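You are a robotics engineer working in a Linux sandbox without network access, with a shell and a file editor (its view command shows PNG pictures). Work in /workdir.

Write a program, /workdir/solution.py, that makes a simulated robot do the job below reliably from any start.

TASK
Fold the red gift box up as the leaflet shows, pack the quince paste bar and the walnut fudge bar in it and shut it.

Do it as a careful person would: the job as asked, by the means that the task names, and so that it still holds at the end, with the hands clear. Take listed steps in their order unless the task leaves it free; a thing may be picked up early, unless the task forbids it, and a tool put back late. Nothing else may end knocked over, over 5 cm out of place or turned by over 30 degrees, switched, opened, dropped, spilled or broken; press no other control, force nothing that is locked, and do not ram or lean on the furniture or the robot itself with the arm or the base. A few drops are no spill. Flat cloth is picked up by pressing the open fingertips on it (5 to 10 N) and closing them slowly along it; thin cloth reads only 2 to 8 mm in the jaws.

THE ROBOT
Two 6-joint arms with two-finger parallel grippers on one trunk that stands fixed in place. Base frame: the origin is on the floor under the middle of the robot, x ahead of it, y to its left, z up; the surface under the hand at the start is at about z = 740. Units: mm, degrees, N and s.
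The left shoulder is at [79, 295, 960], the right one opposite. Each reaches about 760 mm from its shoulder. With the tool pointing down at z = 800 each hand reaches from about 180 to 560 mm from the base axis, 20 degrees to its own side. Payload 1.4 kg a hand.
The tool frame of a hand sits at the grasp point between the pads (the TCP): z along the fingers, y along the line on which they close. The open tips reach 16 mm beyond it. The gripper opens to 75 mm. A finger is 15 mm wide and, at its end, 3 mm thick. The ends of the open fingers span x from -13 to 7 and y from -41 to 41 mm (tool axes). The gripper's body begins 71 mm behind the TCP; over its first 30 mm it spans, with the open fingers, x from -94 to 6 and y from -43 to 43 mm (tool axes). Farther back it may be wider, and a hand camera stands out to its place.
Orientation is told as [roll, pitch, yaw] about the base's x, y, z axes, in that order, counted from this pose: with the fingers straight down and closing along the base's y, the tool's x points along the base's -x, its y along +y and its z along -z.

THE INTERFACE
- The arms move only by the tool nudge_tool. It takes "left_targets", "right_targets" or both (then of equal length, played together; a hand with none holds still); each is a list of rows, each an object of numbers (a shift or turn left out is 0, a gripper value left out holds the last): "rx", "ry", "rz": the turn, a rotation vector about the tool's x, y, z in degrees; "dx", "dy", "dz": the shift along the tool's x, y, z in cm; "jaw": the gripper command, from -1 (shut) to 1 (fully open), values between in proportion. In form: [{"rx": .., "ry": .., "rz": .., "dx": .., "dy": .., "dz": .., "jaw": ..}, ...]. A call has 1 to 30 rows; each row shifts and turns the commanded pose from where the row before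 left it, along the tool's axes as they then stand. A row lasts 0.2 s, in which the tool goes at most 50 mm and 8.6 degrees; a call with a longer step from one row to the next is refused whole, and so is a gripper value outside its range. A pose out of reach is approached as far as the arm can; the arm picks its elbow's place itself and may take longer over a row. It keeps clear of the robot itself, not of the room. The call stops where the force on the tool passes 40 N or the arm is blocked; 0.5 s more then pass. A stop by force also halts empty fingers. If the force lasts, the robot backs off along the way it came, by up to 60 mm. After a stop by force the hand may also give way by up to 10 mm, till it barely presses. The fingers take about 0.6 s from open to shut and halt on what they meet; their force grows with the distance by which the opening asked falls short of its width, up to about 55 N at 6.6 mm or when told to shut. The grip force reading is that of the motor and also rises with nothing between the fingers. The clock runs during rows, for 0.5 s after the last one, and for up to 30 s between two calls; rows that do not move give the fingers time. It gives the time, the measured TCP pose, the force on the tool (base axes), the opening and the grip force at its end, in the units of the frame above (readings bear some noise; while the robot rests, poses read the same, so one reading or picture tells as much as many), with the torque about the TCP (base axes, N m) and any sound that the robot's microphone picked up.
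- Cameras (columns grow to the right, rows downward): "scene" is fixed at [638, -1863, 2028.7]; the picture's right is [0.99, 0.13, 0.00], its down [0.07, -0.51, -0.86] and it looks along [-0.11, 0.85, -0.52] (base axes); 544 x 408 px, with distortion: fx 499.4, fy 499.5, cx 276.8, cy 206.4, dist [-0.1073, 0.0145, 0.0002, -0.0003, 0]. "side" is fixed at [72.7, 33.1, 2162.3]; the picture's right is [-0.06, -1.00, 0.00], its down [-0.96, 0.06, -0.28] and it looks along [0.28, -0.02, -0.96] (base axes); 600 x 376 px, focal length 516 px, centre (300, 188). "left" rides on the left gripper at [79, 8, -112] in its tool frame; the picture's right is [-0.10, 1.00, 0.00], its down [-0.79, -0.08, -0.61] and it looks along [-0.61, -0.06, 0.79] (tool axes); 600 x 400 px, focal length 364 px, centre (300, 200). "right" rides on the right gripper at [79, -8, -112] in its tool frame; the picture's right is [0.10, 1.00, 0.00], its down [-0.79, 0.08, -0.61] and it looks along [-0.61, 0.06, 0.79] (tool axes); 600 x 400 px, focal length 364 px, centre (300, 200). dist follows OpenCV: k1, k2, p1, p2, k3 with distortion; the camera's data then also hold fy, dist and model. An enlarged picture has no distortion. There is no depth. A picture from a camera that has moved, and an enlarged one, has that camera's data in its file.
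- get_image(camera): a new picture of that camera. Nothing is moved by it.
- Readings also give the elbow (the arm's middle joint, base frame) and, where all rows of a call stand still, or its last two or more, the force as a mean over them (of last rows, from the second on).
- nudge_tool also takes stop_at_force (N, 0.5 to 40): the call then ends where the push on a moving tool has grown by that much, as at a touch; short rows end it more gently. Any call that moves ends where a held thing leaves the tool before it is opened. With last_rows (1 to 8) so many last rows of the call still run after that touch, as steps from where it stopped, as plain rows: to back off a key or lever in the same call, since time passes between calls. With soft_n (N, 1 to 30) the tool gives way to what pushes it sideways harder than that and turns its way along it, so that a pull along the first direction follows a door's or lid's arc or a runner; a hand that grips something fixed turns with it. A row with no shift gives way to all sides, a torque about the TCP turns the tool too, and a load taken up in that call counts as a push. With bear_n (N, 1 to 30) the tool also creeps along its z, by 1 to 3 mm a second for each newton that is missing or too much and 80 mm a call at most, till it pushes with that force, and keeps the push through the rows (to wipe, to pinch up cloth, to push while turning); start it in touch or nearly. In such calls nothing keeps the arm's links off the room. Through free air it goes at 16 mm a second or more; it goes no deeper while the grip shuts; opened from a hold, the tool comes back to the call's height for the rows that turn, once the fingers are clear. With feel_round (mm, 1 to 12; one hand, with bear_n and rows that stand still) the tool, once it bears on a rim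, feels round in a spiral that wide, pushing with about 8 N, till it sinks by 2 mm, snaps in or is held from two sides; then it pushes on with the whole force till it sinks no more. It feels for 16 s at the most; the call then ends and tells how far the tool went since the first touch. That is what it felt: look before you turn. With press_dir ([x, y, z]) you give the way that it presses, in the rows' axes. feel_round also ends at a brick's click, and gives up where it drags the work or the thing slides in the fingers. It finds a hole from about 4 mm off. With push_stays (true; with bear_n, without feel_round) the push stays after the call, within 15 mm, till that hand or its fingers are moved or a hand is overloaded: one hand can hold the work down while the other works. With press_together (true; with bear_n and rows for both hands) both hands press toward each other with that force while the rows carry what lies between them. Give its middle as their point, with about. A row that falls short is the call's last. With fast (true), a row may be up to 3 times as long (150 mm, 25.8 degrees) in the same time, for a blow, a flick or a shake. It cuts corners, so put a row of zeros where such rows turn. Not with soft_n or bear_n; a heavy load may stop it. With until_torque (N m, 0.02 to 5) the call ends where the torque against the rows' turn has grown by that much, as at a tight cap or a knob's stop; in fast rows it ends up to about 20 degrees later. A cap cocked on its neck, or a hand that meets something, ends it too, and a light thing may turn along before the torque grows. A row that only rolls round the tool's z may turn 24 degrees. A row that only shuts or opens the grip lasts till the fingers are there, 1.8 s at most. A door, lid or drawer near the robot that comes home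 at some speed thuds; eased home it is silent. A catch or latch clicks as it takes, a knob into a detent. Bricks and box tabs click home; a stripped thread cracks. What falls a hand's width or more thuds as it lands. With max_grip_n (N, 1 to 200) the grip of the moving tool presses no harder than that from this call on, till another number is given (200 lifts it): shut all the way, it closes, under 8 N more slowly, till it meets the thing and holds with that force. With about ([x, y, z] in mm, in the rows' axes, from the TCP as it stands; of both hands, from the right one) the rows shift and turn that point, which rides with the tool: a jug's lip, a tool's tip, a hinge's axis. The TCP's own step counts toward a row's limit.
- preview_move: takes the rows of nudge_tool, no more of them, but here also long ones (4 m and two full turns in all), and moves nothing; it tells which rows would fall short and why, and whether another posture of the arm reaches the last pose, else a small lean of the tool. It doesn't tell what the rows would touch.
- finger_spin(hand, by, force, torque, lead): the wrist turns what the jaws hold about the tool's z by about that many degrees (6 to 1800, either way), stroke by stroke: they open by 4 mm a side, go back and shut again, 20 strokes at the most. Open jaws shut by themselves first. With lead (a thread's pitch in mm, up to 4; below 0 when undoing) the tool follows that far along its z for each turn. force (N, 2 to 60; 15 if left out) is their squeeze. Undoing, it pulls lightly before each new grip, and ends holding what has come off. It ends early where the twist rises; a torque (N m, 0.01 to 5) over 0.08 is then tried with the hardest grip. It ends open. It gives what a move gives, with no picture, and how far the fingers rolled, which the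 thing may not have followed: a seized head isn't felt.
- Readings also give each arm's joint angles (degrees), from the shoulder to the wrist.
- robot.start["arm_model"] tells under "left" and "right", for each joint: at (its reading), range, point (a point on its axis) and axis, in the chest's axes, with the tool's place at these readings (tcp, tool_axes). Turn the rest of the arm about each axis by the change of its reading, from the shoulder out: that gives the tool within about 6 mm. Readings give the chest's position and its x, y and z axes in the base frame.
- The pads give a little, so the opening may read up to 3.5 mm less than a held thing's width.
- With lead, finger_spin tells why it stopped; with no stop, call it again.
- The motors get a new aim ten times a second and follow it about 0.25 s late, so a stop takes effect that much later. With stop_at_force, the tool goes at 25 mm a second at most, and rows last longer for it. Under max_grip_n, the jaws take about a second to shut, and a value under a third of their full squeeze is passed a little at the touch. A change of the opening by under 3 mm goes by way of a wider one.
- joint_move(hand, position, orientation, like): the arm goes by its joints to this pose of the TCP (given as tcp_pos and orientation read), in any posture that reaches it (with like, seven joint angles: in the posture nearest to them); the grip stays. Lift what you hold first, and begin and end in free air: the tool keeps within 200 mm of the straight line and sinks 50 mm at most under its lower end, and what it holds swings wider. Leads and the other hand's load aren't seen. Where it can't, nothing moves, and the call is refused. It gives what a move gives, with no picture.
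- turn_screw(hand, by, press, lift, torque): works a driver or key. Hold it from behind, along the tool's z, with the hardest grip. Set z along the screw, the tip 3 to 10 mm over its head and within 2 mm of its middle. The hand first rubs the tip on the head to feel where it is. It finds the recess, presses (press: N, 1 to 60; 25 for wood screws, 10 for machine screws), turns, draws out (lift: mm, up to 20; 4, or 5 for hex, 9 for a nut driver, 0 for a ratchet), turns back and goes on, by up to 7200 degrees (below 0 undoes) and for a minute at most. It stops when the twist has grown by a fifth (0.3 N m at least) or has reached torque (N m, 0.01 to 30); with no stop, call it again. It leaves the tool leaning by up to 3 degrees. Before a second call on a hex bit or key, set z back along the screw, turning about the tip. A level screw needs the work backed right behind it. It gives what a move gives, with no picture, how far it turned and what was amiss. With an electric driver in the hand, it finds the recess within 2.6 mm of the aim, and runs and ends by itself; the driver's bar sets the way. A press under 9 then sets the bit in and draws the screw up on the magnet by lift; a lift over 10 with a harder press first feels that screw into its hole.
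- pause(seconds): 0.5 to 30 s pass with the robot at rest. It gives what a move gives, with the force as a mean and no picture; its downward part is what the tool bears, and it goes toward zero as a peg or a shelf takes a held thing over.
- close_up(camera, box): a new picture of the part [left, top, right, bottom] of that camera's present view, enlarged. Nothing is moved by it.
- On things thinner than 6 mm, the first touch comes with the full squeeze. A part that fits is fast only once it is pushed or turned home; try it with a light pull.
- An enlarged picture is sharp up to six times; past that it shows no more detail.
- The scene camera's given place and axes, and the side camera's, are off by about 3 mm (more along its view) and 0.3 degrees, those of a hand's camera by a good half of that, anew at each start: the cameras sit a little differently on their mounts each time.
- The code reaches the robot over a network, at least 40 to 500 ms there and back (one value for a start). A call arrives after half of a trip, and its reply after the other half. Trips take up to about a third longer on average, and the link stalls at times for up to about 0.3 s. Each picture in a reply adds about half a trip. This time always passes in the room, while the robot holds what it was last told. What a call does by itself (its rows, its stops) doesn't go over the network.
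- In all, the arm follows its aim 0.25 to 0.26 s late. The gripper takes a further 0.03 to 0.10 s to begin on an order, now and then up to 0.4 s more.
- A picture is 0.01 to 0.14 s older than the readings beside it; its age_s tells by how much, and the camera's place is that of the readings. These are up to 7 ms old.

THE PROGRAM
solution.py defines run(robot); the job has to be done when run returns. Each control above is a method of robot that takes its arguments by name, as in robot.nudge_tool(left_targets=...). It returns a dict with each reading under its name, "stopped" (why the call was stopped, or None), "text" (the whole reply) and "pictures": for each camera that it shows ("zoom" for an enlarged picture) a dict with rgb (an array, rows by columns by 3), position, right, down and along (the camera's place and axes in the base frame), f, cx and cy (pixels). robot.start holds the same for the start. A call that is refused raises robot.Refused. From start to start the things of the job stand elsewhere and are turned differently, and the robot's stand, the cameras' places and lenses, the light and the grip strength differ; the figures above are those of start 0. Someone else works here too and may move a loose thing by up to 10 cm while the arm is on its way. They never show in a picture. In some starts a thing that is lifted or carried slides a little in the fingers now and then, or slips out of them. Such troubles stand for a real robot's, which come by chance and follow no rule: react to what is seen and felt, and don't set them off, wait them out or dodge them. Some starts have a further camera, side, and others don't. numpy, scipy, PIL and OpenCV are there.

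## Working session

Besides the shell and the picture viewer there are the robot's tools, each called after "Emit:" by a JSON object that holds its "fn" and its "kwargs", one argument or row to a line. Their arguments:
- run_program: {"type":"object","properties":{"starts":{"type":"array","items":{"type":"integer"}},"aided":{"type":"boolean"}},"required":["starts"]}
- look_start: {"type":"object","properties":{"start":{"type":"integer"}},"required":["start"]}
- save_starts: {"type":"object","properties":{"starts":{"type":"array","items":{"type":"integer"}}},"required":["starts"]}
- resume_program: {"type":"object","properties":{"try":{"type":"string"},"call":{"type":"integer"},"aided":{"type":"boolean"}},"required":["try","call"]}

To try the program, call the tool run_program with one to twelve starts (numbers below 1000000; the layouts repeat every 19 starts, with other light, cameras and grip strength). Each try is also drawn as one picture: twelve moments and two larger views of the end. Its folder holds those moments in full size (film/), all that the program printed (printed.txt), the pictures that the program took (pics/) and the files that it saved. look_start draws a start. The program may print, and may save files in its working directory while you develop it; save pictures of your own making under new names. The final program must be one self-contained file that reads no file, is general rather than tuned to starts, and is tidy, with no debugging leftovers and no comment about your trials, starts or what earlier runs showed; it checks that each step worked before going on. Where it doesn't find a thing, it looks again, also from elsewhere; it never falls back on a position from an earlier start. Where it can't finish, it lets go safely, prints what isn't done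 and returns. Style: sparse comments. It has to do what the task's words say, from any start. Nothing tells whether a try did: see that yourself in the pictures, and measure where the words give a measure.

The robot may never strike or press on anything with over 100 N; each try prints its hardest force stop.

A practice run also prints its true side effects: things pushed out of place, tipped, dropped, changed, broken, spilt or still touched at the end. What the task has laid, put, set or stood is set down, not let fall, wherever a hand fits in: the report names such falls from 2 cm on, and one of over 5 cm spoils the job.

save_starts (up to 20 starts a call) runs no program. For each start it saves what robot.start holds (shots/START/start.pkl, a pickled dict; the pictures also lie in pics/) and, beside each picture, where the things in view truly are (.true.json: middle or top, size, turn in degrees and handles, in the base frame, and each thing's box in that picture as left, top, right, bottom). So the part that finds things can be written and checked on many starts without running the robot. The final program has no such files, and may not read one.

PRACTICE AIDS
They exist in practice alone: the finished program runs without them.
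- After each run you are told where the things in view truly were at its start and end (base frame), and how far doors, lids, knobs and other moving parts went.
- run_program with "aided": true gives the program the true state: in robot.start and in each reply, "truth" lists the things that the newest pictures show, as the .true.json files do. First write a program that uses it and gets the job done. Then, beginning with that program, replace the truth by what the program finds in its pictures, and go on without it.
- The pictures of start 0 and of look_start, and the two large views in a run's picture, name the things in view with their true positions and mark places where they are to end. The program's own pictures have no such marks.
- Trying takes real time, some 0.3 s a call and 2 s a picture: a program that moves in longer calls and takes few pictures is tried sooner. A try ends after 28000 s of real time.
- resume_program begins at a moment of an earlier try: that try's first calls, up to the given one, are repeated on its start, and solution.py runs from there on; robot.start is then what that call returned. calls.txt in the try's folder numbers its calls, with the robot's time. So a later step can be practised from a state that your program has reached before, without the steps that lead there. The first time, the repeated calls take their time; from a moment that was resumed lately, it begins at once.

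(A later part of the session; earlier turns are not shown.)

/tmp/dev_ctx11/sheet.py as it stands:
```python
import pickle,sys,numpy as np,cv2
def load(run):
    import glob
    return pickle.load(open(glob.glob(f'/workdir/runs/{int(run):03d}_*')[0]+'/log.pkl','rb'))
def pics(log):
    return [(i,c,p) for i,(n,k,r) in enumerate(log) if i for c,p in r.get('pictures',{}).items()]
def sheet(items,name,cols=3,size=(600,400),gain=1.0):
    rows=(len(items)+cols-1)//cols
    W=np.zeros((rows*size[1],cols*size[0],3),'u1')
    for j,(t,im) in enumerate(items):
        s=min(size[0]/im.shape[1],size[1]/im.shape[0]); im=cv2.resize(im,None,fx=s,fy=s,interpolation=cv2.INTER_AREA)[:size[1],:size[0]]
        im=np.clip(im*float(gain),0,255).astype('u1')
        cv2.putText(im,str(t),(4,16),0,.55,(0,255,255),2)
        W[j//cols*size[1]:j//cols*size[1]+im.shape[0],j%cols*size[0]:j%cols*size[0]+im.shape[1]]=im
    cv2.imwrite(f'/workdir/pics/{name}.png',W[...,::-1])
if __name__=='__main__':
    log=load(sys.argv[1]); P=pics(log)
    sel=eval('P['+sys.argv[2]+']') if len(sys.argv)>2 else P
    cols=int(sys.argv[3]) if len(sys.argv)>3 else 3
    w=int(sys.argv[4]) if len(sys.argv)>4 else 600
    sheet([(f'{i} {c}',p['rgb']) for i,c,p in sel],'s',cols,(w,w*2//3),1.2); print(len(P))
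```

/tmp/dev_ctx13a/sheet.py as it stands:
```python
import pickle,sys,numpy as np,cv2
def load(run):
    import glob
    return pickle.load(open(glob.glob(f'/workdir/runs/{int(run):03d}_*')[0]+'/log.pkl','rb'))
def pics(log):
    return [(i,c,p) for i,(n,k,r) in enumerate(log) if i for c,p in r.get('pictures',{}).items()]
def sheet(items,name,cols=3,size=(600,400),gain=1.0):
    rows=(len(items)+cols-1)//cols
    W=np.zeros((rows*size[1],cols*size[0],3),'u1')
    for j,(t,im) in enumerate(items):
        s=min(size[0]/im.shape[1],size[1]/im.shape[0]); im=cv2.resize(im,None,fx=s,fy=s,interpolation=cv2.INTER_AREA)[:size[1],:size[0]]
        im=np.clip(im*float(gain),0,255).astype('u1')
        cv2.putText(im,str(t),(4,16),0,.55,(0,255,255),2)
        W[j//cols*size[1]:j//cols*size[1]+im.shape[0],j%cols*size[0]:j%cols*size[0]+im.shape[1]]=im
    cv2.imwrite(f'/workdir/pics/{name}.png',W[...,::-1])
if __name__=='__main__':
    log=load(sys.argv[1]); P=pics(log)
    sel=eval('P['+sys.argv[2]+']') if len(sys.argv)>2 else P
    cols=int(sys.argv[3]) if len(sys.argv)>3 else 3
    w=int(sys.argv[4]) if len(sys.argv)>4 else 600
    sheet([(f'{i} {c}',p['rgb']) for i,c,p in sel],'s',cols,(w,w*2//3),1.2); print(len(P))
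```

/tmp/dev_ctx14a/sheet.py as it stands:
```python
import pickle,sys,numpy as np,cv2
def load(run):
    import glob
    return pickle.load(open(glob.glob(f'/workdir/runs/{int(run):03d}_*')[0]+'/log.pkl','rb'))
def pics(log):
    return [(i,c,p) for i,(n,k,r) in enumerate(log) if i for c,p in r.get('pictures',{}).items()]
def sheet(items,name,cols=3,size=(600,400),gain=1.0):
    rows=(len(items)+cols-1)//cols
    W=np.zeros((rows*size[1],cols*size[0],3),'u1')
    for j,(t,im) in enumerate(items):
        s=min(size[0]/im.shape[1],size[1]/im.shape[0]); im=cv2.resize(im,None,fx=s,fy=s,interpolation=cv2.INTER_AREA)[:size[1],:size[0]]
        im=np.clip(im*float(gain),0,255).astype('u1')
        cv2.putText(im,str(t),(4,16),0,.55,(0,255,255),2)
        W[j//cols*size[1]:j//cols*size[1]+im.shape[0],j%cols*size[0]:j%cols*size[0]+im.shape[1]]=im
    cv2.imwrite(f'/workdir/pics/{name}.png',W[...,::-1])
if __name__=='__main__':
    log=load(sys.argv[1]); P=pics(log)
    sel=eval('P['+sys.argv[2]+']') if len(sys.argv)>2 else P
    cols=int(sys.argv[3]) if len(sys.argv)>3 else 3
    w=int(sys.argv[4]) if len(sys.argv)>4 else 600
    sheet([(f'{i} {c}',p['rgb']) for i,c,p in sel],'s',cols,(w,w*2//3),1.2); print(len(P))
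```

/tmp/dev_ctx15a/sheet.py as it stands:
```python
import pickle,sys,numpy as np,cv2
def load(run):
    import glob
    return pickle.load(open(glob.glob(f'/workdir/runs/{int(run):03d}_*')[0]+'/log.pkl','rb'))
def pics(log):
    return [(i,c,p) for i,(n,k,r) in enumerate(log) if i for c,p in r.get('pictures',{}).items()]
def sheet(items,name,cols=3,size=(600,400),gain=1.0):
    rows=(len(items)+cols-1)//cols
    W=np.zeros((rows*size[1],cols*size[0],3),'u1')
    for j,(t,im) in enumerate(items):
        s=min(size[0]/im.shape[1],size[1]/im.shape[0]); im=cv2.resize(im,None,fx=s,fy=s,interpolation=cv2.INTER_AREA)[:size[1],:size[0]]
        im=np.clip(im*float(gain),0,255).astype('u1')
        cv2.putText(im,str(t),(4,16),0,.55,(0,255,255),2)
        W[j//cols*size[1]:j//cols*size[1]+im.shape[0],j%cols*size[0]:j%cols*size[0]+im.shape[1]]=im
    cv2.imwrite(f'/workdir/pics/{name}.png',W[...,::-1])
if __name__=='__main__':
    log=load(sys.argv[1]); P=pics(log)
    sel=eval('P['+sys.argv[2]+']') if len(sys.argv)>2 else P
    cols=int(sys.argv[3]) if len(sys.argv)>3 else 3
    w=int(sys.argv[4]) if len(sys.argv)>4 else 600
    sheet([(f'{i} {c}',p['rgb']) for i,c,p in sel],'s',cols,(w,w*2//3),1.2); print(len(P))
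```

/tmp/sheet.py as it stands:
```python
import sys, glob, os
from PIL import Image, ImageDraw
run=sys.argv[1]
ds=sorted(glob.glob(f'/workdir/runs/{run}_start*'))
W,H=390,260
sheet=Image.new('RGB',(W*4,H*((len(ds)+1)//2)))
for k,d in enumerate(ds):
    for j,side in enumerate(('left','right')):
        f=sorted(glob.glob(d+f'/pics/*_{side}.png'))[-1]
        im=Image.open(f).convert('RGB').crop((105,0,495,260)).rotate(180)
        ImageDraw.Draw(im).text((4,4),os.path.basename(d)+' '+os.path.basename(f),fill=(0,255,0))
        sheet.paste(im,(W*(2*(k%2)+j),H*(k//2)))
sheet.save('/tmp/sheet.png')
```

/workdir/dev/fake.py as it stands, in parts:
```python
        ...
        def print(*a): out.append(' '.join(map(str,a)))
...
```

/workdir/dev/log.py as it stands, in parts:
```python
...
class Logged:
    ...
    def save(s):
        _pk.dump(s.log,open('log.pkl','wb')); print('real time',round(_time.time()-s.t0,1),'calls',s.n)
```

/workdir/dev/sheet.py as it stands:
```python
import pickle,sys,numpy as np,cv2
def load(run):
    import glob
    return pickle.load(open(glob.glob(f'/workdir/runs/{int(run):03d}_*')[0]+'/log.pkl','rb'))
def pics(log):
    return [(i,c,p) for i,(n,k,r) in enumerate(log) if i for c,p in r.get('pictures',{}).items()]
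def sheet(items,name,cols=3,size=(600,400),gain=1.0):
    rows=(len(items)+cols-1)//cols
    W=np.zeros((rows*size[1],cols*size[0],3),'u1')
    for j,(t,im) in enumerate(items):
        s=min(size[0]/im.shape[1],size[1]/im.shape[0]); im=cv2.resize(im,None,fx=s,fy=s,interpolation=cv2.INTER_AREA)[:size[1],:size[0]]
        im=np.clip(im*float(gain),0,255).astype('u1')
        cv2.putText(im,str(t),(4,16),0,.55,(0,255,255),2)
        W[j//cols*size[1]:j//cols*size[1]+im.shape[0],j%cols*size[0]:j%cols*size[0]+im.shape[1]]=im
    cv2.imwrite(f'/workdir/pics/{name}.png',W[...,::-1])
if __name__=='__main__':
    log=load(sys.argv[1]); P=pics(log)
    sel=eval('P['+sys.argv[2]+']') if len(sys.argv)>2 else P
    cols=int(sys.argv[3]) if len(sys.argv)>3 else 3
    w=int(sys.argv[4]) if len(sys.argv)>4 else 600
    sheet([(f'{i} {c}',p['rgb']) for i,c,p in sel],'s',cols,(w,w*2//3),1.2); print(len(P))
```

```bash
cd /workdir && python3 /tmp/sheet.py 104; for s in 103_start205 103_start206 103_start207 104_start210 104_start214; do echo == $s; grep -v -E "^[0-9]+ [0-9.]+ s (nudge_tool|get_image|pause|joint_move)$" runs/$s/calls.txt | head -5; cat runs/$s/printed.txt | cut -c1-120; done; sed -n 1420,1500p solution.py; ls runs/104_start213/pics/*.png | tail -32 | xargs -n1 basename | tr '\n' ' '
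```

```text
== 103_start205
Starting over: stopped in row 6 (right hand): the force on the tool passed its limit at 40 N (the readings are from afte
The box is folded, packed and shut.
== 103_start206
Starting over: stopped in row 6 (left hand): the force on the tool passed its limit at 40 N (the readings are from after
The box is folded, packed and shut.
== 103_start207
Starting over: stopped in row 6 (left hand): the force on the tool passed its limit at 40 N (the readings are from after
The box is folded, packed and shut.
== 104_start210
Starting over: stopped in row 4 (right hand): the force on the tool passed its limit at 40 N (the readings are from afte
The box is folded, packed and shut.
== 104_start214
Starting over: stopped in row 7 (right hand): the force on the tool passed its limit at 40 N (the readings are from afte
The box is folded, packed and shut.
            return W((v, 14 - out, 31 + 0.4 * out), hand(180, 25, -68), (-force, 0, 0), jaw=-1, tip=END, speed=speed)

        def before(v, up=0, speed=None):
            return W((v, 25 - up * 0.6, 55 + up), hand(180, 10, -30), jaw=-1, tip=(-14, 0, 8), speed=speed)
        if self.box['back'] < 82:
            self.rig.swing({arm: behind(70, 160)})
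            self.rig.move({arm: [behind(98, 60), behind(98), behind(75, 0, 1, 60), behind(61, 0, 2.5, 60)]}, 150, rest=5)
            self.rig.move({arm: [behind(72, speed=25), behind(85), behind(85, 60), behind(40, 120), before(-30, 130)]}, 150)
            self.expect(back=85)
        if self.box['front'] < 82:
            self.rig.move({arm: [before(-60, 130), before(-95, 40), before(-95), before(-50, speed=60), before(-75, speed=20),
                                 before(-80, 60), before(-60, 130)]}, 150)
            self.expect(front=85)

    def upright(self, side):
        return self.box['outer' + letter(side)] > 80

    def raise_side(self, side):
        self.rig.clicks = self.remedies = 0
        self.pin(side)
        if not self.upright(-side):
            self.square_up(side)
        W, arm, _ = self.side_frame(side)

        def curl(radius, angle, roll, inward=0, normal=0, jaw=1):
            return W.under(-5, radius, angle, hand(180, 25, -roll), inward, normal, jaw=jaw, tip=(7, -18.75 * (jaw + 1), 16.5))
        self.rig.swing({arm: W((-5, -146, 70), hand(180, 25, -8), jaw=1, tip=PAD)})
        self.catch_edge(arm, W, -5, 135.4, 25)
        self.rig.move({arm: [curl(113, 30, 55, 0, 2), curl(113, 45, 52, 0, 2.5),
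                             curl(114, 65, 48, 0, 2.5, 0.2), curl(114, 90, 40, 0, 2.5, -0.2)]}, 90, rest=15)
        self.rig.move({arm: [curl(114, 65, 48, 0, 0, -0.2), curl(114, 45, 52, 0, 0, -0.2), curl(165, 35, 52, 0, 0, -0.2),
                             curl(200, 50, 40, 0, 0, -0.2)]}, 120)
        self.expect(**{'outer' + letter(side): 44, 'top' + letter(side): 8})

    def lock_side(self, side):
        """Each of the two tabs clicks as it goes home; a wall that isn't locked springs back, at the latest when it is tugged."""
        self.pin(side)
        n = letter(side)
        curled = self.box['top' + n] + self.box['inner' + n] > 65
        if curled and self.upright(side):
            (self.seat_side, self.press_again, self.tug_side)[self.remedies](side)
            self.remedies += 1
        elif curled or self.box['outer' + n] >= 25:
            if not self.upright(-side) and min(self.box['front'], self.box['back']) < 79:
                self.square_up(side)
            self.rig.clicks = self.remedies = 0
            self.roll_side(side, curled)
        else:
            self.raise_side(side)

    def on_wall(self, side, width, height=26, down=0, v=-5):
        return self.side_frame(side)[0]((v, 3.3, height), hand(180, 30, 0), (0, 0, -down), opening(width), END)

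    def roll_side(self, side, curled):
        """Rolls the inner wall over the ears."""
        W, arm, other = self.side_frame(side)
        held = other.step()

        def curl(radius, angle, roll, normal=0, width=0):
            return W.under(-5, radius, angle, hand(180, 25, -roll), 0, normal, jaw=opening(width), tip=(7, -width / 2, 16.5))

        def over(angle, roll, width, force):
            c, s = cos_sin(angle)
            at = vec(-5, 3.3, 67) + 46 * vec(0, s, c) + (1.3 + angle / 55) * vec(0, -c, s)
            return W(at, hand(180, 30, -roll), force * vec(0, c, -s), opening(width), (7, width / 2 + (3 if angle < 90 else 0), 16.5))
        if curled:
            start = max(self.box['outer' + letter(side)] - 20, 5)
            self.rig.swing({arm: curl(150, start + 15, 55, 0, 70)})
            self.rig.move({arm: [curl(100, start, 55, 0, 70), curl(48, start, 55, 0, 70), curl(48, 60, 55, 2, 66), curl(48, 88, 48, 3.5, 60)]}, 60)
            self.rig.move({arm: [curl(48, 88, 20, 3, 54), over(120, 0, 50, 3)]}, 60)
        else:
            self.rig.swing({arm: curl(200, 45, 48)})
            self.rig.move({arm: [curl(160, 28, 55), curl(112, 30, 55), curl(112, 60, 50, 1), curl(112, 88, 40, 2.5)]}, 120)
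            self.rig.move({arm: [over(0, 36, 75, 2.5), over(20, 32, 75, 4.5), over(45, 24, 75, 5), over(70, 15, 75, 5), over(95, 5, 75, 5),
                                 over(115, 0, 75, 4.5)]}, 45)
            self.rig.move({arm: [over(125, 0, 64, 4.5)]}, 25)
        self.rig.move({arm: [over(140, 0, 50, 4.5), over(160, 0, 28, 4)], other: [held, held.but(push=-6 * UP)]}, 25)
        self.press_side(side, held)

    def press_side(self, side, held):
        """Pinches the wall shut and presses its tabs into the base."""
198_left.png 213_left.png 218_left.png 237_left.png 240_left.png 241_right.png 245_left.png 256_right.png 260_right.png 275_right.png 278_left.png 279_right.png 281_left.png 284_left.png 292_right.png 297_left.png 298_right.png 300_right.png 304_right.png 312_left.png 318_left.png 319_right.png 334_left.png 335_right.png 350_left.png 351_right.png 362_left.png 363_right.png 367_right.png 370_right.png 376_left.png 377_right.png 
```

View /tmp/sheet.png

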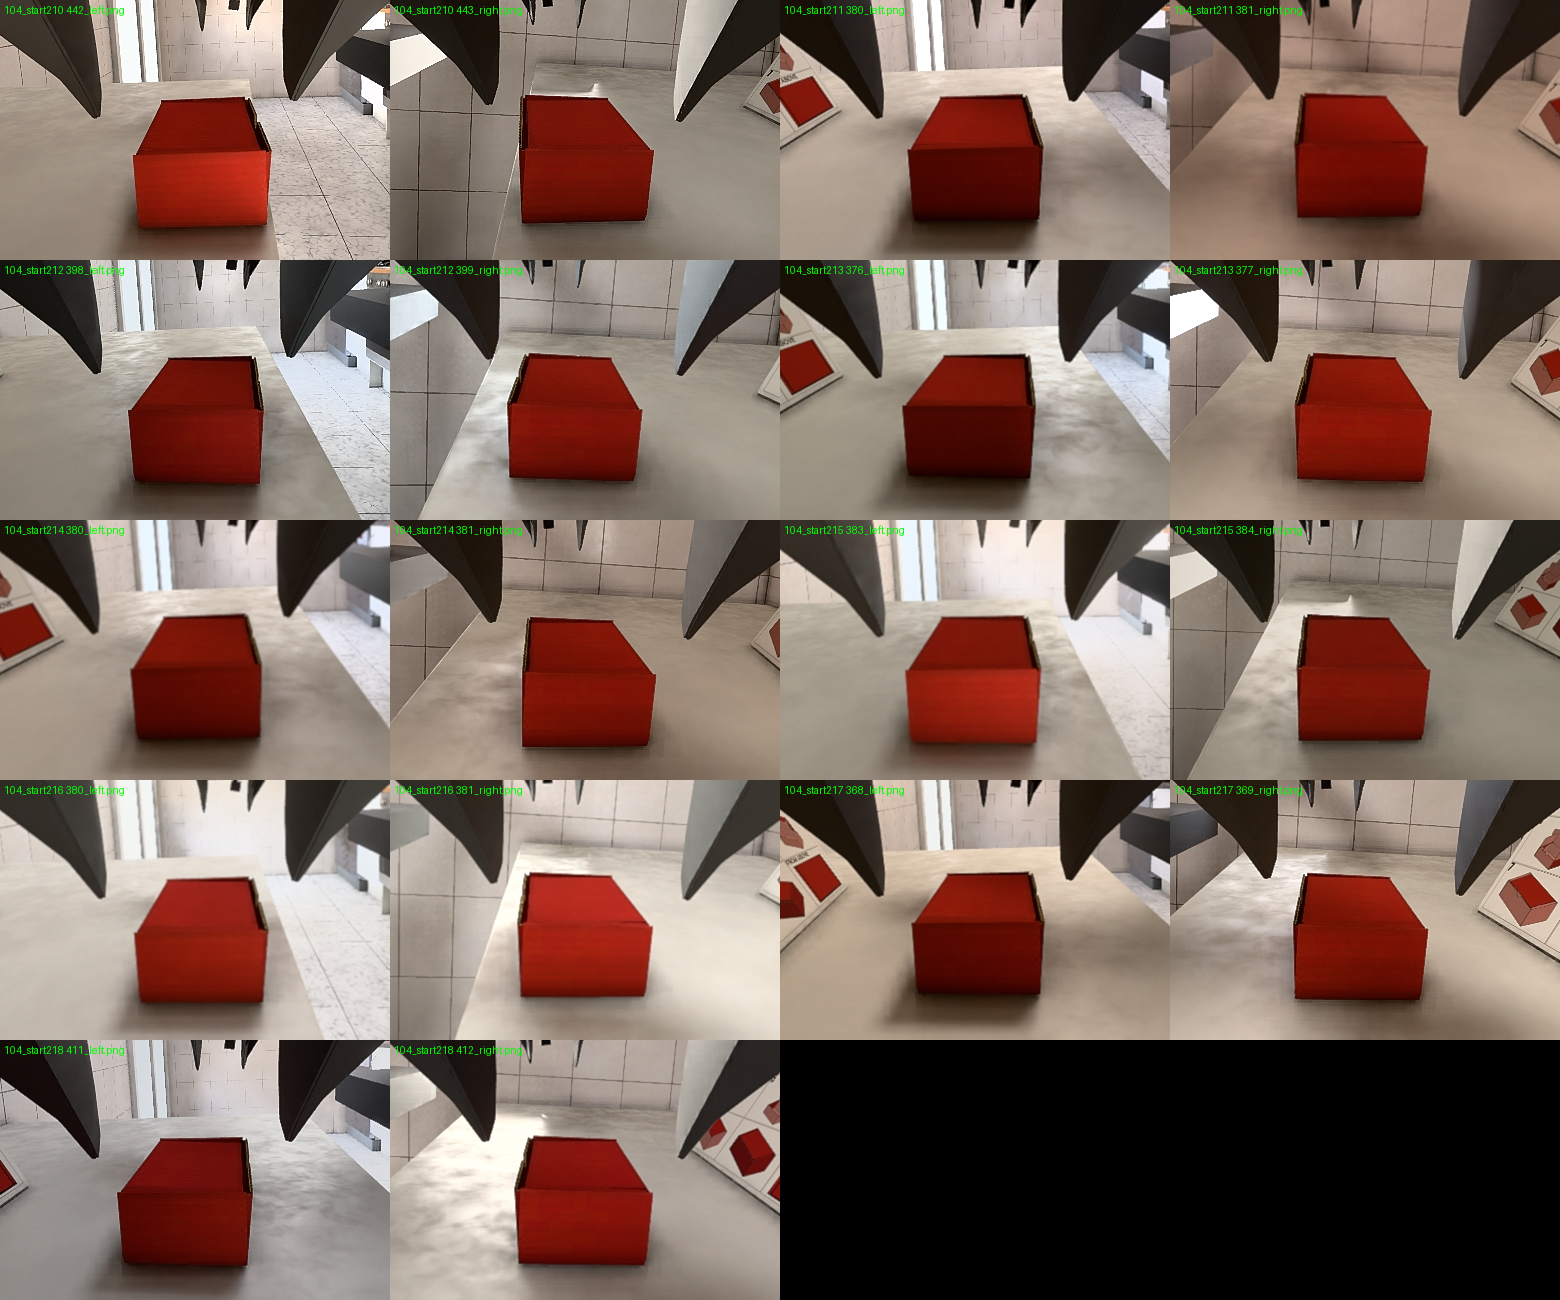

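```bash
cd /workdir && cat > /tmp/stops.py <<'E'
import glob,os,re,json
for s in '103_start201 103_start205 103_start206 103_start207 104_start210 104_start214'.split():
    calls=[l.split() for l in open(f'/workdir/runs/{s}/calls.txt')]
    pics=sorted(glob.glob(f'/workdir/runs/{s}/pics/*.png'))
    pics=[os.path.basename(p)[:-4] for p in pics if not os.path.basename(p).startswith('000')]
    k=0;out=''
    for c in calls:
        n=c[3]
        if n=='get_image':
            out+=' [%s]'%(pics[k][:5].replace('_','')); k+=1
        else: out+={'nudge_tool':'.','pause':'P','joint_move':'J'}.get(n,'?')
    out=re.sub(r'\.{3,}',lambda m:'.%d.'%len(m.group(0)),out)
    print(s,len(pics),k,out[out.find('[030'):] if '[030' in out else out[130:],'\n')
E
python3 /tmp/stops.py; grep -n -i -B4 -A2 "stopped\|Starting" runs/101_start*/dev.txt | cut -c1-230 | head -50
```

```text
103_start201 76 76 [030r]. [033r]. [035r].. [039l] [040r]. [042l] [043r]. [046l].. [049l].6. [058l].. [062l] [063r]. [066r].. [069r].6. [078r].. [082l] [083r].. [087l] [088r].12. [103l] [104r].. [108r].8. [119l].14.P.5. [144l] [145r].3. [150l].7.P.5. [166l] [167r].5. [174l] [175r].3. [180l].4.P.4.P.. [195r].. [198l] [199r].3. [204r].4.P.4.P.. [219l].12. [233l].3. [238l].12. [252l].. [255l] [256r].3. [261l].9. [271r].3. [276r].12. [290r].. [293l] [294r]. [296l].. [299l].6. [307r].4. [312l] [313r]. [315r].. [318r].6. [326l].4. [331l] [332r].7.P.5. [347l] [348r].7.P.5. [364l] [365r].4.P.4. [375l] [376r].3. [380r].. [384r].P.. [389l] [390r] 

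103_start205 76 76 [030r]. [033r]. [035r].. [039l] [040r]. [042l] [043r]. [046l] [047r]. [049r].. [053r].6. [062r].. [066l] [067r].. [071l] [072r].12. [088l] [089r].. [093l].8. [104r].13.P.5. [129l] [130r].3. [135r].6.P.5. [151l] [152r].5. [159l] [160r].3. [164l].4.P.4.P.. [180r].. [183l] [184r].3. [189r].4.P.4.P.. [204l].12. [218l].3. [223l].20. [246l].. [249l] [250r].3. [254l].9. [265r].3. [270r].15.JJ. [290l] [291r].3. [295l].4. [301r].. [304l] [305r]. [307l]. [309l].6. [317r].4. [322l] [323r]. [325r].. [328r].6. [336l].4. [341l] [342r].7.P.5. [357l] [358r].7.P.5. [373l] [374r].4.P.4. [385l] [386r].3. [390r].. [393r].P.. [399l] [400r] 

103_start206 79 79 [030r]. [033r]. [035r]. [038r].. [042l] [043r]. [046l].. [049l].6. [060l].. [064l] [065r]. [067r]. [070r].6. [079r].. [083l] [084r].. [087l] [088r].12. [104l] [105r]. [107l] [108r].. [112l] [113r].7. [122l] [123r].. [127l].8. [138r].13.P.5. [162l] [163r].3. [167r].6.P.5. [182l] [183r].5. [190l] [191r].3. [196l].4.P.4.P.. [211r].. [214l] [215r].3. [220r].4.P.4.P.. [234l].12. [249l].3. [253l].15.JJ. [274l] [275r].3. [279l].9. [290r].3. [294r].16. [313r].. [316l] [317r]. [319l].. [322l].6. [330r].4. [335l] [336r]. [338r].. [341r].6. [349l].4. [354l] [355r].7.P.5. [370l] [371r].7.P.5. [386l] [387r].4.P.4. [398l] [399r].3. [403r].. [406r].P.. [412l] [413r] 

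103_start207 76 76 [030r]. [032r]. [035r].. [039l] [040r]. [042l] [043r]. [045l].. [049l].6. [058l].. [061l] [062r]. [065r]. [067r].6. [076r].. [079l] [080r].. [084l] [085r].10. [099l] [100r].. [103r].8. [114l].14.P.5. [140l] [141r].3. [146l].7.P.5. [162l] [163r].5. [170l] [171r].3. [176l].4.P.4.P.. [191r].. [194l] [195r].3. [200r].4.P.4.P.. [215l].12. [229l].3. [234l].19.JJ. [259l] [260r].3. [264l].9. [275r].3. [279r].20. [302r].3. [306r].. [310l] [311r]. [313l].. [316l].6. [323r].4. [329l] [330r]. [332r].. [335r].6. [342l].4. [348l] [349r].7.P.5. [364l] [365r].7.P.5. [380l] [381r].4.P.4. [392l] [393r].3. [397r].. [400r].P.. [405l] [406r] 

104_start210 82 82 [030r]. [033r]. [035r]. [038r].. [042l] [043r]. [046r].. [049r].6. [059r].. [063l] [064r].. [068l] [069r].14. [088l] [089r].. [093l] [094r].7. [104l] [105r].. [108l] [109r].6. [118l] [119r].. [122l].8. [133r].13.P.5. [157l] [158r].3. [162r].7.P.5. [178l] [179r].5. [187l] [188r].3. [192l].4.P.4.P.. [207r].. [211l] [212r].3. [216r].4.P.4.P.. [231l].12. [245l].3. [250l].12.JJ. [267l] [268r].3. [272r].20. [295l].. [298l] [299r].3. [303l].9. [314r].3. [318r].17. [338r].. [341l] [342r]. [344l].. [347l].. [350l].. [353l].6. [361r].4. [366l] [367r]. [369r].. [372r].6. [380l].4. [385l] [386r].7.P.5. [401l] [402r].7.P.5. [417l] [418r].4.P.4. [428l] [429r].3. [434r].. [437r].P.. [442l] [443r] 

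104_start214 70 70 [030r]. [033r]. [036r].. [040l] [041r]. [043l] [044r]. [047l].. [050l].6. [060l].. [064l] [065r].. [068l] [070r].11. [085l] [086r].. [090l].8. [101r].13.P.5. [126l] [127r].3. [132r].7.P.5. [149l] [150r].5. [157l] [158r].3. [163l].4.P.4.P.. [178r].. [181l] [182r].3. [187r].4.P.4.P.. [202l].12. [216l].3. [221l].12. [235l].. [239l] [240r].3. [244l].9. [255r].3. [259r].20.JJ. [285l] [286r]. [288l].. [291l].6. [299r].4. [304l] [305r]. [307r]. [309r].6. [317l].4. [322l] [323r].7.P.5. [338l] [339r].7.P.5. [354l] [355r].4.P.4. [366l] [367r].3. [371r].. [375r].P.. [380l] [381r] 

runs/101_start79/dev.txt-133-roll 125 r 230 tip (41 6 39) err (-6 -5 4) F (1 -2 3) w64.3 | innerR=33 topR=98 fearR=89 outerR=88 innerL=98 bearR=89 front=86 back=86 fearL=89 topL=82 outerL=90 bearL=89 box 424,-7,741 -91 0
runs/101_start79/dev.txt-134-roll 160 r 231 tip (61 9 25) err (-5 -8 0) F (-2 1 3) w28.4 | innerR=63 topR=98 fearR=90 outerR=89 innerL=98 bearR=90 front=86 back=86 fearL=89 topL=82 outerL=90 bearL=89 box 424,-7,741 -91 0
runs/101_start79/dev.txt-135-home r 232 tip (74 6 28) err (1 -6 -2) F (-2 3 -2) w8.4 | innerR=112 topR=68 fearR=90 outerR=90 innerL=98 bearR=90 front=86 back=86 fearL=90 topL=82 outerL=90 bearL=89 box 425,-7,741 -91 0
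runs/101_start79/dev.txt-136-light r 234 tip (73 2 28) err (1 -1 2) F (0 1 1) w10.4 | innerR=108 topR=70 fearR=90 outerR=90 innerL=98 bearR=90 front=86 back=86 fearL=90 topL=82 outerL=90 bearL=89 box 425,-8,741 -91 0
runs/101_start79/dev.txt:137:Starting over: stopped in row 6 (right hand): the force on the tool passed its limit at 40 N (the readings are from after the stop); the commanded pose is now the measured one
runs/101_start79/dev.txt-138-see 246 sh 0.87/809 at 425 -5 -89 d 4 8 1.7 front=86 back=86 outerR=90(+0) innerR=100(-1)
runs/101_start79/dev.txt-139-glance 250 3 gain 2712 of 123017
--
runs/101_start81/dev.txt-110-side off r 212 tip (221 -4 155) err (0 4 -1) F (0 -1 -3) w30.0 | front=86 fearR=91 fearL=90 innerR=7 outerL=90 bearR=90 topL=81 back=86 innerL=98 bearL=90 box 425,4,741 -89 0
runs/101_start81/dev.txt-111-see 214 sh 0.62/170 at 434 5 -90 d 9 2 -1.1 front=86(-0) back=86(+0) outerR=42
runs/101_start81/dev.txt-112-MARK lock_right_inner_wall 214 t 499.8 real 717
runs/101_start81/dev.txt-113-roll 0 r 216 tip (86 -7 117) err (8 6 -4) F (1 1 -2) w0.1 | front=86 fearR=91 fearL=90 innerR=9 topR=13 outerR=85 outerL=90 topL=81 back=86 innerL=98 bearL=90 box 426,3,741 -89 0
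runs/101_start81/dev.txt:114:Starting over: stopped in row 3 (left hand): the force on the tool passed its limit at 40 N (the readings are from after the stop); the commanded pose is now the measured one
runs/101_start81/dev.txt-115-see 229 sh 0.79/756 at 419 -11 -91 d 5 -3 0.4 front=86(+0) back=85 outerR=49(-1) innerR=59(+45)
runs/101_start81/dev.txt-116-glance 233 4 gain 4807 of 131524
--
runs/101_start83/dev.txt-52-scoop up r 99 tip (54 274 48) err (-2 -2 0) F (-1 9 0) w75.1 | outerR=-1.9 fearR=-1.3 back=5 lid=8 tuck=3 box 430,33,742 -175 0
runs/101_start83/dev.txt-53-scoop r 100 tip (62 295 23) err (-4 0 3) F (-1 0 2) w74.7 | outerR=-1.9 fearR=-1.3 tuck=1.1 box 430,33,742 -174 0
runs/101_start83/dev.txt-54-engaged r 102 tip (61 291 1) err (-3 -8 -3) F (5 7 12) w74.9 | outerR=-1.9 fearR=-1.3 tuck=1.1 box 430,33,742 -174 0
runs/101_start83/dev.txt-55-under r 103 tip (59 258 33) err (-2 1 2) F (1 -1 1) w75.0 | outerR=-1.9 fearR=-1.3 tuck=1.1 box 430,33,742 -174 0
runs/101_start83/dev.txt:56:Starting over: an edge of the blank could not be lifted
runs/101_start83/dev.txt-57-see 114 sh 0.85/545 at 420 32 186 d -9 -1 -0.2 back=-0(+0) front=-0(-0) lid=0(-0) bearL=-1 bearR=1(+1)
runs/101_start83/dev.txt-58-glance 117 0 gain 0 of 84379
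--
runs/101_start91/dev.txt-140-bar 253 quince moved 2 at 492 436 139 ([482.0, 429.0, 749.0], 139.0)
runs/101_start91/dev.txt-141-over bar l 255 tip (-442 71 32) err (-4 4 0) F (2 -4 0) w75.1 | innerR=86 topR=94 front=86 outerL=90 fearR=89 bearL=89 outerR=90 bearR=89 lid=-4 tuck=-1.0 box 417,-10,741 -90 0
runs/101_start91/dev.txt-142-bar 256 quince moved 6 at 491 440 140 ([482.0, 429.0, 749.0], 139.0)
runs/101_start91/dev.txt-143-gripped l 258 tip (-447 72 5) err (-2 1 2) F (1 -2 3) w51.7 | innerR=86 topR=94 front=86 fearR=89 bearL=89 back=86 outerR=90 bearR=89 lid=-4 tuck=-1.0 box 417,-10,741 -90 0
runs/101_start91/dev.txt:144:Starting over: the quince paste bar has slipped from the fingers
runs/101_start91/dev.txt-145-== lean left 2 [477. 452. 980.]
runs/101_start91/dev.txt-146-see 271 sh 0.87/810 at 429 -5 -89 d 12 5 0.6 back=85(-0) lid=-3(+0) tuck=0(+1)
--
runs/101_start92/dev.txt-124-down l 221 tip (-92 3 24) err (1 4 2) F (-2 -4 25) w8.7 | fearL=90 outerL=90 topL=70 innerL=110 front=87 bearL=90 back=85 fearR=92 bearR=90 box 413,-5,741 -90 0
runs/101_start92/dev.txt-125-light l 224 tip (-93 3 26) err (2 5 4) F (1 0 0) w8.8 | fearL=90 outerL=90 topL=70 innerL=110 front=87 bearL=90 back=85 fearR=92 bearR=90 box 413,-5,742 -90 0
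runs/101_start92/dev.txt-126-down l 225 tip (-96 -1 19) err (4 9 7) F (-2 -6 28) w8.8 | fearL=90 outerL=90 topL=70 innerL=110 front=87 bearL=90 back=85 fearR=92 bearR=90 box 413,-5,741 -90 0
runs/101_start92/dev.txt-127-light l 228 tip (-93 0 24) err (2 7 6) F (0 1 1) w9.2 | fearL=90 outerL=90 topL=70 innerL=110 front=87 bearL=90 back=85 fearR=92 bearR=90 box 413,-4,742 -90 0
runs/101_start92/dev.txt:128:Starting over: stopped in row 8 (left hand): the force on the tool passed its limit at 40 N (the readings are from after the stop); the commanded pose is now the measured one
runs/101_start92/dev.txt-129-see 240 sh 0.90/827 at 426 7 -89 d 15 10 1.1 front=86(-0) back=85 outerL=91(+1) innerL=100(+2)
runs/101_start92/dev.txt-130-MARK raise_right_outer_wall 240 t 552.6 real 701
```

```bash
cd /workdir && python3 - <<'E'
import pickle,numpy as np
L=pickle.load(open('runs/101_start81/log.pkl','rb'))
print(type(L),len(L))
e=L[200] if isinstance(L,list) else None
print(type(e), e.keys() if isinstance(e,dict) else [type(x) for x in e])
print(str(e)[:1500])
E
sed -n '/^class Rig/,/^def /p' solution.py
```

```text
<class 'list'> 345
<class 'tuple'> [<class 'str'>, <class 'dict'>, <class 'dict'>]
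('get_image', {'camera': 'left'}, {'stopped': None, 'text': 'taken', 'taken': '', 'truth': [{'name': 'red gift box', 'centre': [424.0, 4.0, 741.0], 'size': [176.0, 108.0, 3.0], 'yaw': -89.0, 'tilt': 0, 'foot_top_z': [740.0, 743.0]}, {'name': 'quince paste bar', 'centre': [368.0, 401.0, 749.0], 'size': [90.0, 52.0, 19.0], 'yaw': -161.0, 'tilt': 0, 'foot_top_z': [740.0, 759.0]}, {'name': 'red gift box inside', 'top': [428.0, 4.0, 743.0], 'size': [132.0, 81.0], 'yaw': -89.0}, {'name': 'walnut fudge bar', 'centre': [431.0, -426.0, 749.0], 'size': [90.0, 52.0, 19.0], 'yaw': 148.0, 'tilt': 0, 'foot_top_z': [740.0, 759.0]}, {'name': 'red gift box left inner wall', 'centre': [423.0, 86.0, 776.0], 'handles': [[423.0, 85.0, 751.0]], 'moves': 'turns', 'axis': [1.0, 0.02, 0.0], 'pivot': [423.0, 86.0, 808.0], 'now': 98.3, 'shut_open': [90.0, 0.0]}, {'name': 'red gift box left front ear', 'centre': [390.0, 89.0, 774.0], 'handles': [[409.0, 89.0, 772.0]], 'moves': 'turns', 'axis': [0.07, 0.0, -1.0], 'pivot': [366.0, 88.0, 775.0], 'now': 89.5, 'shut_open': [90.0, 0.0]}, {'name': 'red gift box left outer wall', 'centre': [423.0, 93.0, 774.0], 'moves': 'turns', 'axis': [1.0, 0.02, 0.0], 'pivot': [423.0, 92.0, 741.0], 'now': 89.6, 'shut_open': [90.0, 0.0]}, {'name': 'red gift box front wall', 'centre': [368.0, 3.0, 774.0], 'moves': 'turns', 'axis': [-0.02, 1.0, 0.0], 'pivot': [370.0, 3.0, 741.0], 'now': 86.1, 'shut_open': [90.0, 0.0]}, {'name': 'red gift box left wall top', 'centre': [423.0, 89
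class Rig:
    def __init__(self, robot):
        self.robot = robot
        self.left, self.right = Arm('left', robot.start), Arm('right', robot.start)
        self.arms = self.left, self.right
        self.clicks = 0

    def take(self, reply):
        self.clicks += ''.join(re.findall('heard:.*', reply['text'])).count('click')
        for arm in self.arms:
            arm.read(reply)
        return reply

    def order(self, control, **arguments):
        try:
            return self.take(control(**arguments))
        except self.robot.Refused as why:
            self.stand()
            raise Failed(str(why))

    def anchor(self, arm):
        """Gives the arm an absolute command on the spot, from which the rows then count."""
        p, R = arm.chain.fk(arm.aim)[:2]
        with suppress(self.robot.Refused):
            self.take(self.robot.joint_move(hand=arm.name, position=p.tolist(), orientation=to_rpy(R).tolist(),
                                            like=np.insert(np.degrees(arm.aim), 2, 0).tolist()))
            arm.sent, arm.adrift = (p, R), False
            arm.rest_at(arm.aim)

    def play(self, commands, **options):
        """Sends the commands. Card that gives way in the jaws stops a call, which is then taken up again."""
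        while count := min(30, len(next(iter(commands.values())))):
            rows = {arm.name + '_targets': [arm.row(*c) for c in track[:count]] for arm, track in commands.items()}
            reply = self.order(self.robot.nudge_tool, **rows, **options)
            why = reply['stopped'] or ''
            if 'left the tool' in why:
                done = int(re.search(r'row (\d+)', why)[1])
                left = len(next(iter(commands.values()))) - done
                commands = {arm: (commands[arm][done - 1:] if arm in commands else [(*arm.sent, arm.jaw)] * (left + 1))
                            for arm in self.arms}
                commands = {arm: track[:1] + track for arm, track in commands.items()}
                for arm in self.arms:
                    arm.restart()
            elif why or 'out of reach' in reply['text']:
                self.stand()
                raise Failed(why or re.search('.*out of reach.*', reply['text'])[0])
            else:
                commands = {arm: track[count:] for arm, track in commands.items()}

    def stand(self):
        for arm in self.arms:
            arm.restart()
            arm.rest_at(arm.q)

    def move(self, paths, speed=120.0, rest=1, trimmed=False, **options):
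        """Leads each arm through its list of steps; the lists are played together."""
        now, tracks = {arm: (arm.step(), arm.aim) for arm in paths}, {arm: [] for arm in paths}
        for goals in zip(*paths.values()):
            n, legs = 1, []
            for arm, goal in zip(paths, goals):
                here, pace = now[arm][0], goal.speed or speed
                start, twist = here.p + here.R @ goal.tip, logm(here.R.T @ goal.R)
                goal = goal.but(jaw=here.jaw) if goal.jaw is None else goal
                legs.append((arm, here, goal, start, twist))
                n = max(n, np.linalg.norm(goal.at - start) / (0.2 * pace), np.linalg.norm(goal.push - here.push) / 5,
                        np.degrees(np.linalg.norm(twist)) / min(6.5, 0.15 * pace), 1.5 * abs(goal.jaw - here.jaw))
            n = int(np.ceil(n - 0.05))
            for arm, here, goal, start, twist in legs:
                q = now[arm][1]
                for s in np.arange(1, n + 1) / n:
                    q = arm.reach(Step(start + (goal.at - start) * s, here.R @ expm(twist * s), tip=goal.tip), q)
                    jaw = here.jaw + (goal.jaw - here.jaw) * (s - 1 / n)
                    tracks[arm].append((q, here.push + (goal.push - here.push) * s, jaw, goal.tip))
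                now[arm] = goal, q
        rows = {arm: [] for arm in paths}
        for arm, track in tracks.items():
            last, q = now[arm]
            for q, arm.push, arm.jaw, arm.tip in track + [(q, last.push, last.jaw, last.tip)] * rest:
                arm.trim = arm.trim * (1 if trimmed else 0.7)
                rows[arm].append(arm.command(q))
        self.play(rows, **options)

    def settle(self, arm):
        """Trims the command so that the working point comes to where it is meant to be."""
        goal = arm.step()
        e, w = goal.at - arm.point(), logm(goal.R @ arm.pose()[1].T)
        if np.linalg.norm(e) > 2 or np.linalg.norm(w) > 0.05:
            arm.trim = arm.trim + 0.9 * np.linalg.solve(arm.jacobian(), np.r_[e, w])
            self.play({arm: [arm.command(arm.aim) for _ in range(2)]})

    def swing(self, goals, speed=250.0, rest=1):
        """Takes the arms through free air to these steps, straight in the joints' space."""
        ends = {arm: arm.reach(goal) for arm, goal in goals.items()}
        n = 1
        for arm, q in ends.items():
            if arm.adrift:
                self.anchor(arm)
            poses = [arm.true(arm.aim + (q - arm.aim) * s) for s in np.linspace(0, 1, 11)]
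            for a, b in zip(poses, poses[1:]):
                n = max(n, 10 * np.linalg.norm(b[0] - a[0]) / (0.18 * speed), 10 * np.degrees(np.linalg.norm(logm(a[1].T @ b[1]))) / 7.5)
            arm.push, arm.trim, arm.tip = np.zeros(3), np.zeros(6), goals[arm].tip
            if goals[arm].jaw is not None:
                arm.jaw = goals[arm].jaw
        steps = np.linspace(0, 1, int(np.ceil(n)) + 1)[1:].tolist() + [1] * rest
        self.play({arm: [arm.command(q0 + (q - q0) * s) for q0 in [arm.aim] for s in steps] for arm, q in ends.items()})

    def pause(self, seconds):
        self.order(self.robot.pause, seconds=seconds)

    def solids(self):
        return self.left.solids() + self.right.solids()

    def overview(self):
        return View(self.robot.get_image(camera='scene')['pictures']['scene'])

    def look(self, arm):
        view = View(self.robot.get_image(camera=arm.name)['pictures'][arm.name])
        R = view.R @ arm.mount[1].T
        view.arm, view.side = arm, arm.side.copy()
        view.q = arm.chain.ik(view.p - R @ arm.mount[0], R, arm.q, False)[0]
        view.p, view.R = arm.camera(view.q, view.side)
        view.cover(self.solids())
        return view


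CAL_SPREAD = vec(3, 3, 3, 4, 3, 3, 12, 12, 12, 1, 1, 1, 1.7, 1.7, 1.7, 0.2, 0.2, 0.2)


def sight(view, box):
```

```bash
cd /workdir && python3 - <<'E'
import glob,os
from PIL import Image, ImageDraw
sel=['103_start205/pics/291_right','103_start206/pics/274_left','103_start207/pics/259_left',
'104_start210/pics/250_left','104_start210/pics/267_left','104_start214/pics/286_right',
'104_start213/pics/298_right','104_start213/pics/319_right','104_start213/pics/363_right',
'103_start206/pics/336_right','103_start206/pics/355_right','103_start206/pics/399_right']
sheet=Image.new('RGB',(500*3,333*4))
for k,f in enumerate(sel):
    im=Image.open('runs/'+f+'.png').convert('RGB').rotate(180).resize((500,333))
    ImageDraw.Draw(im).text((4,4),f,fill=(0,255,0))
    sheet.paste(im,(500*(k%3),333*(k//3)))
sheet.save('/tmp/s2.png')
E
```

```text
(no output)
```

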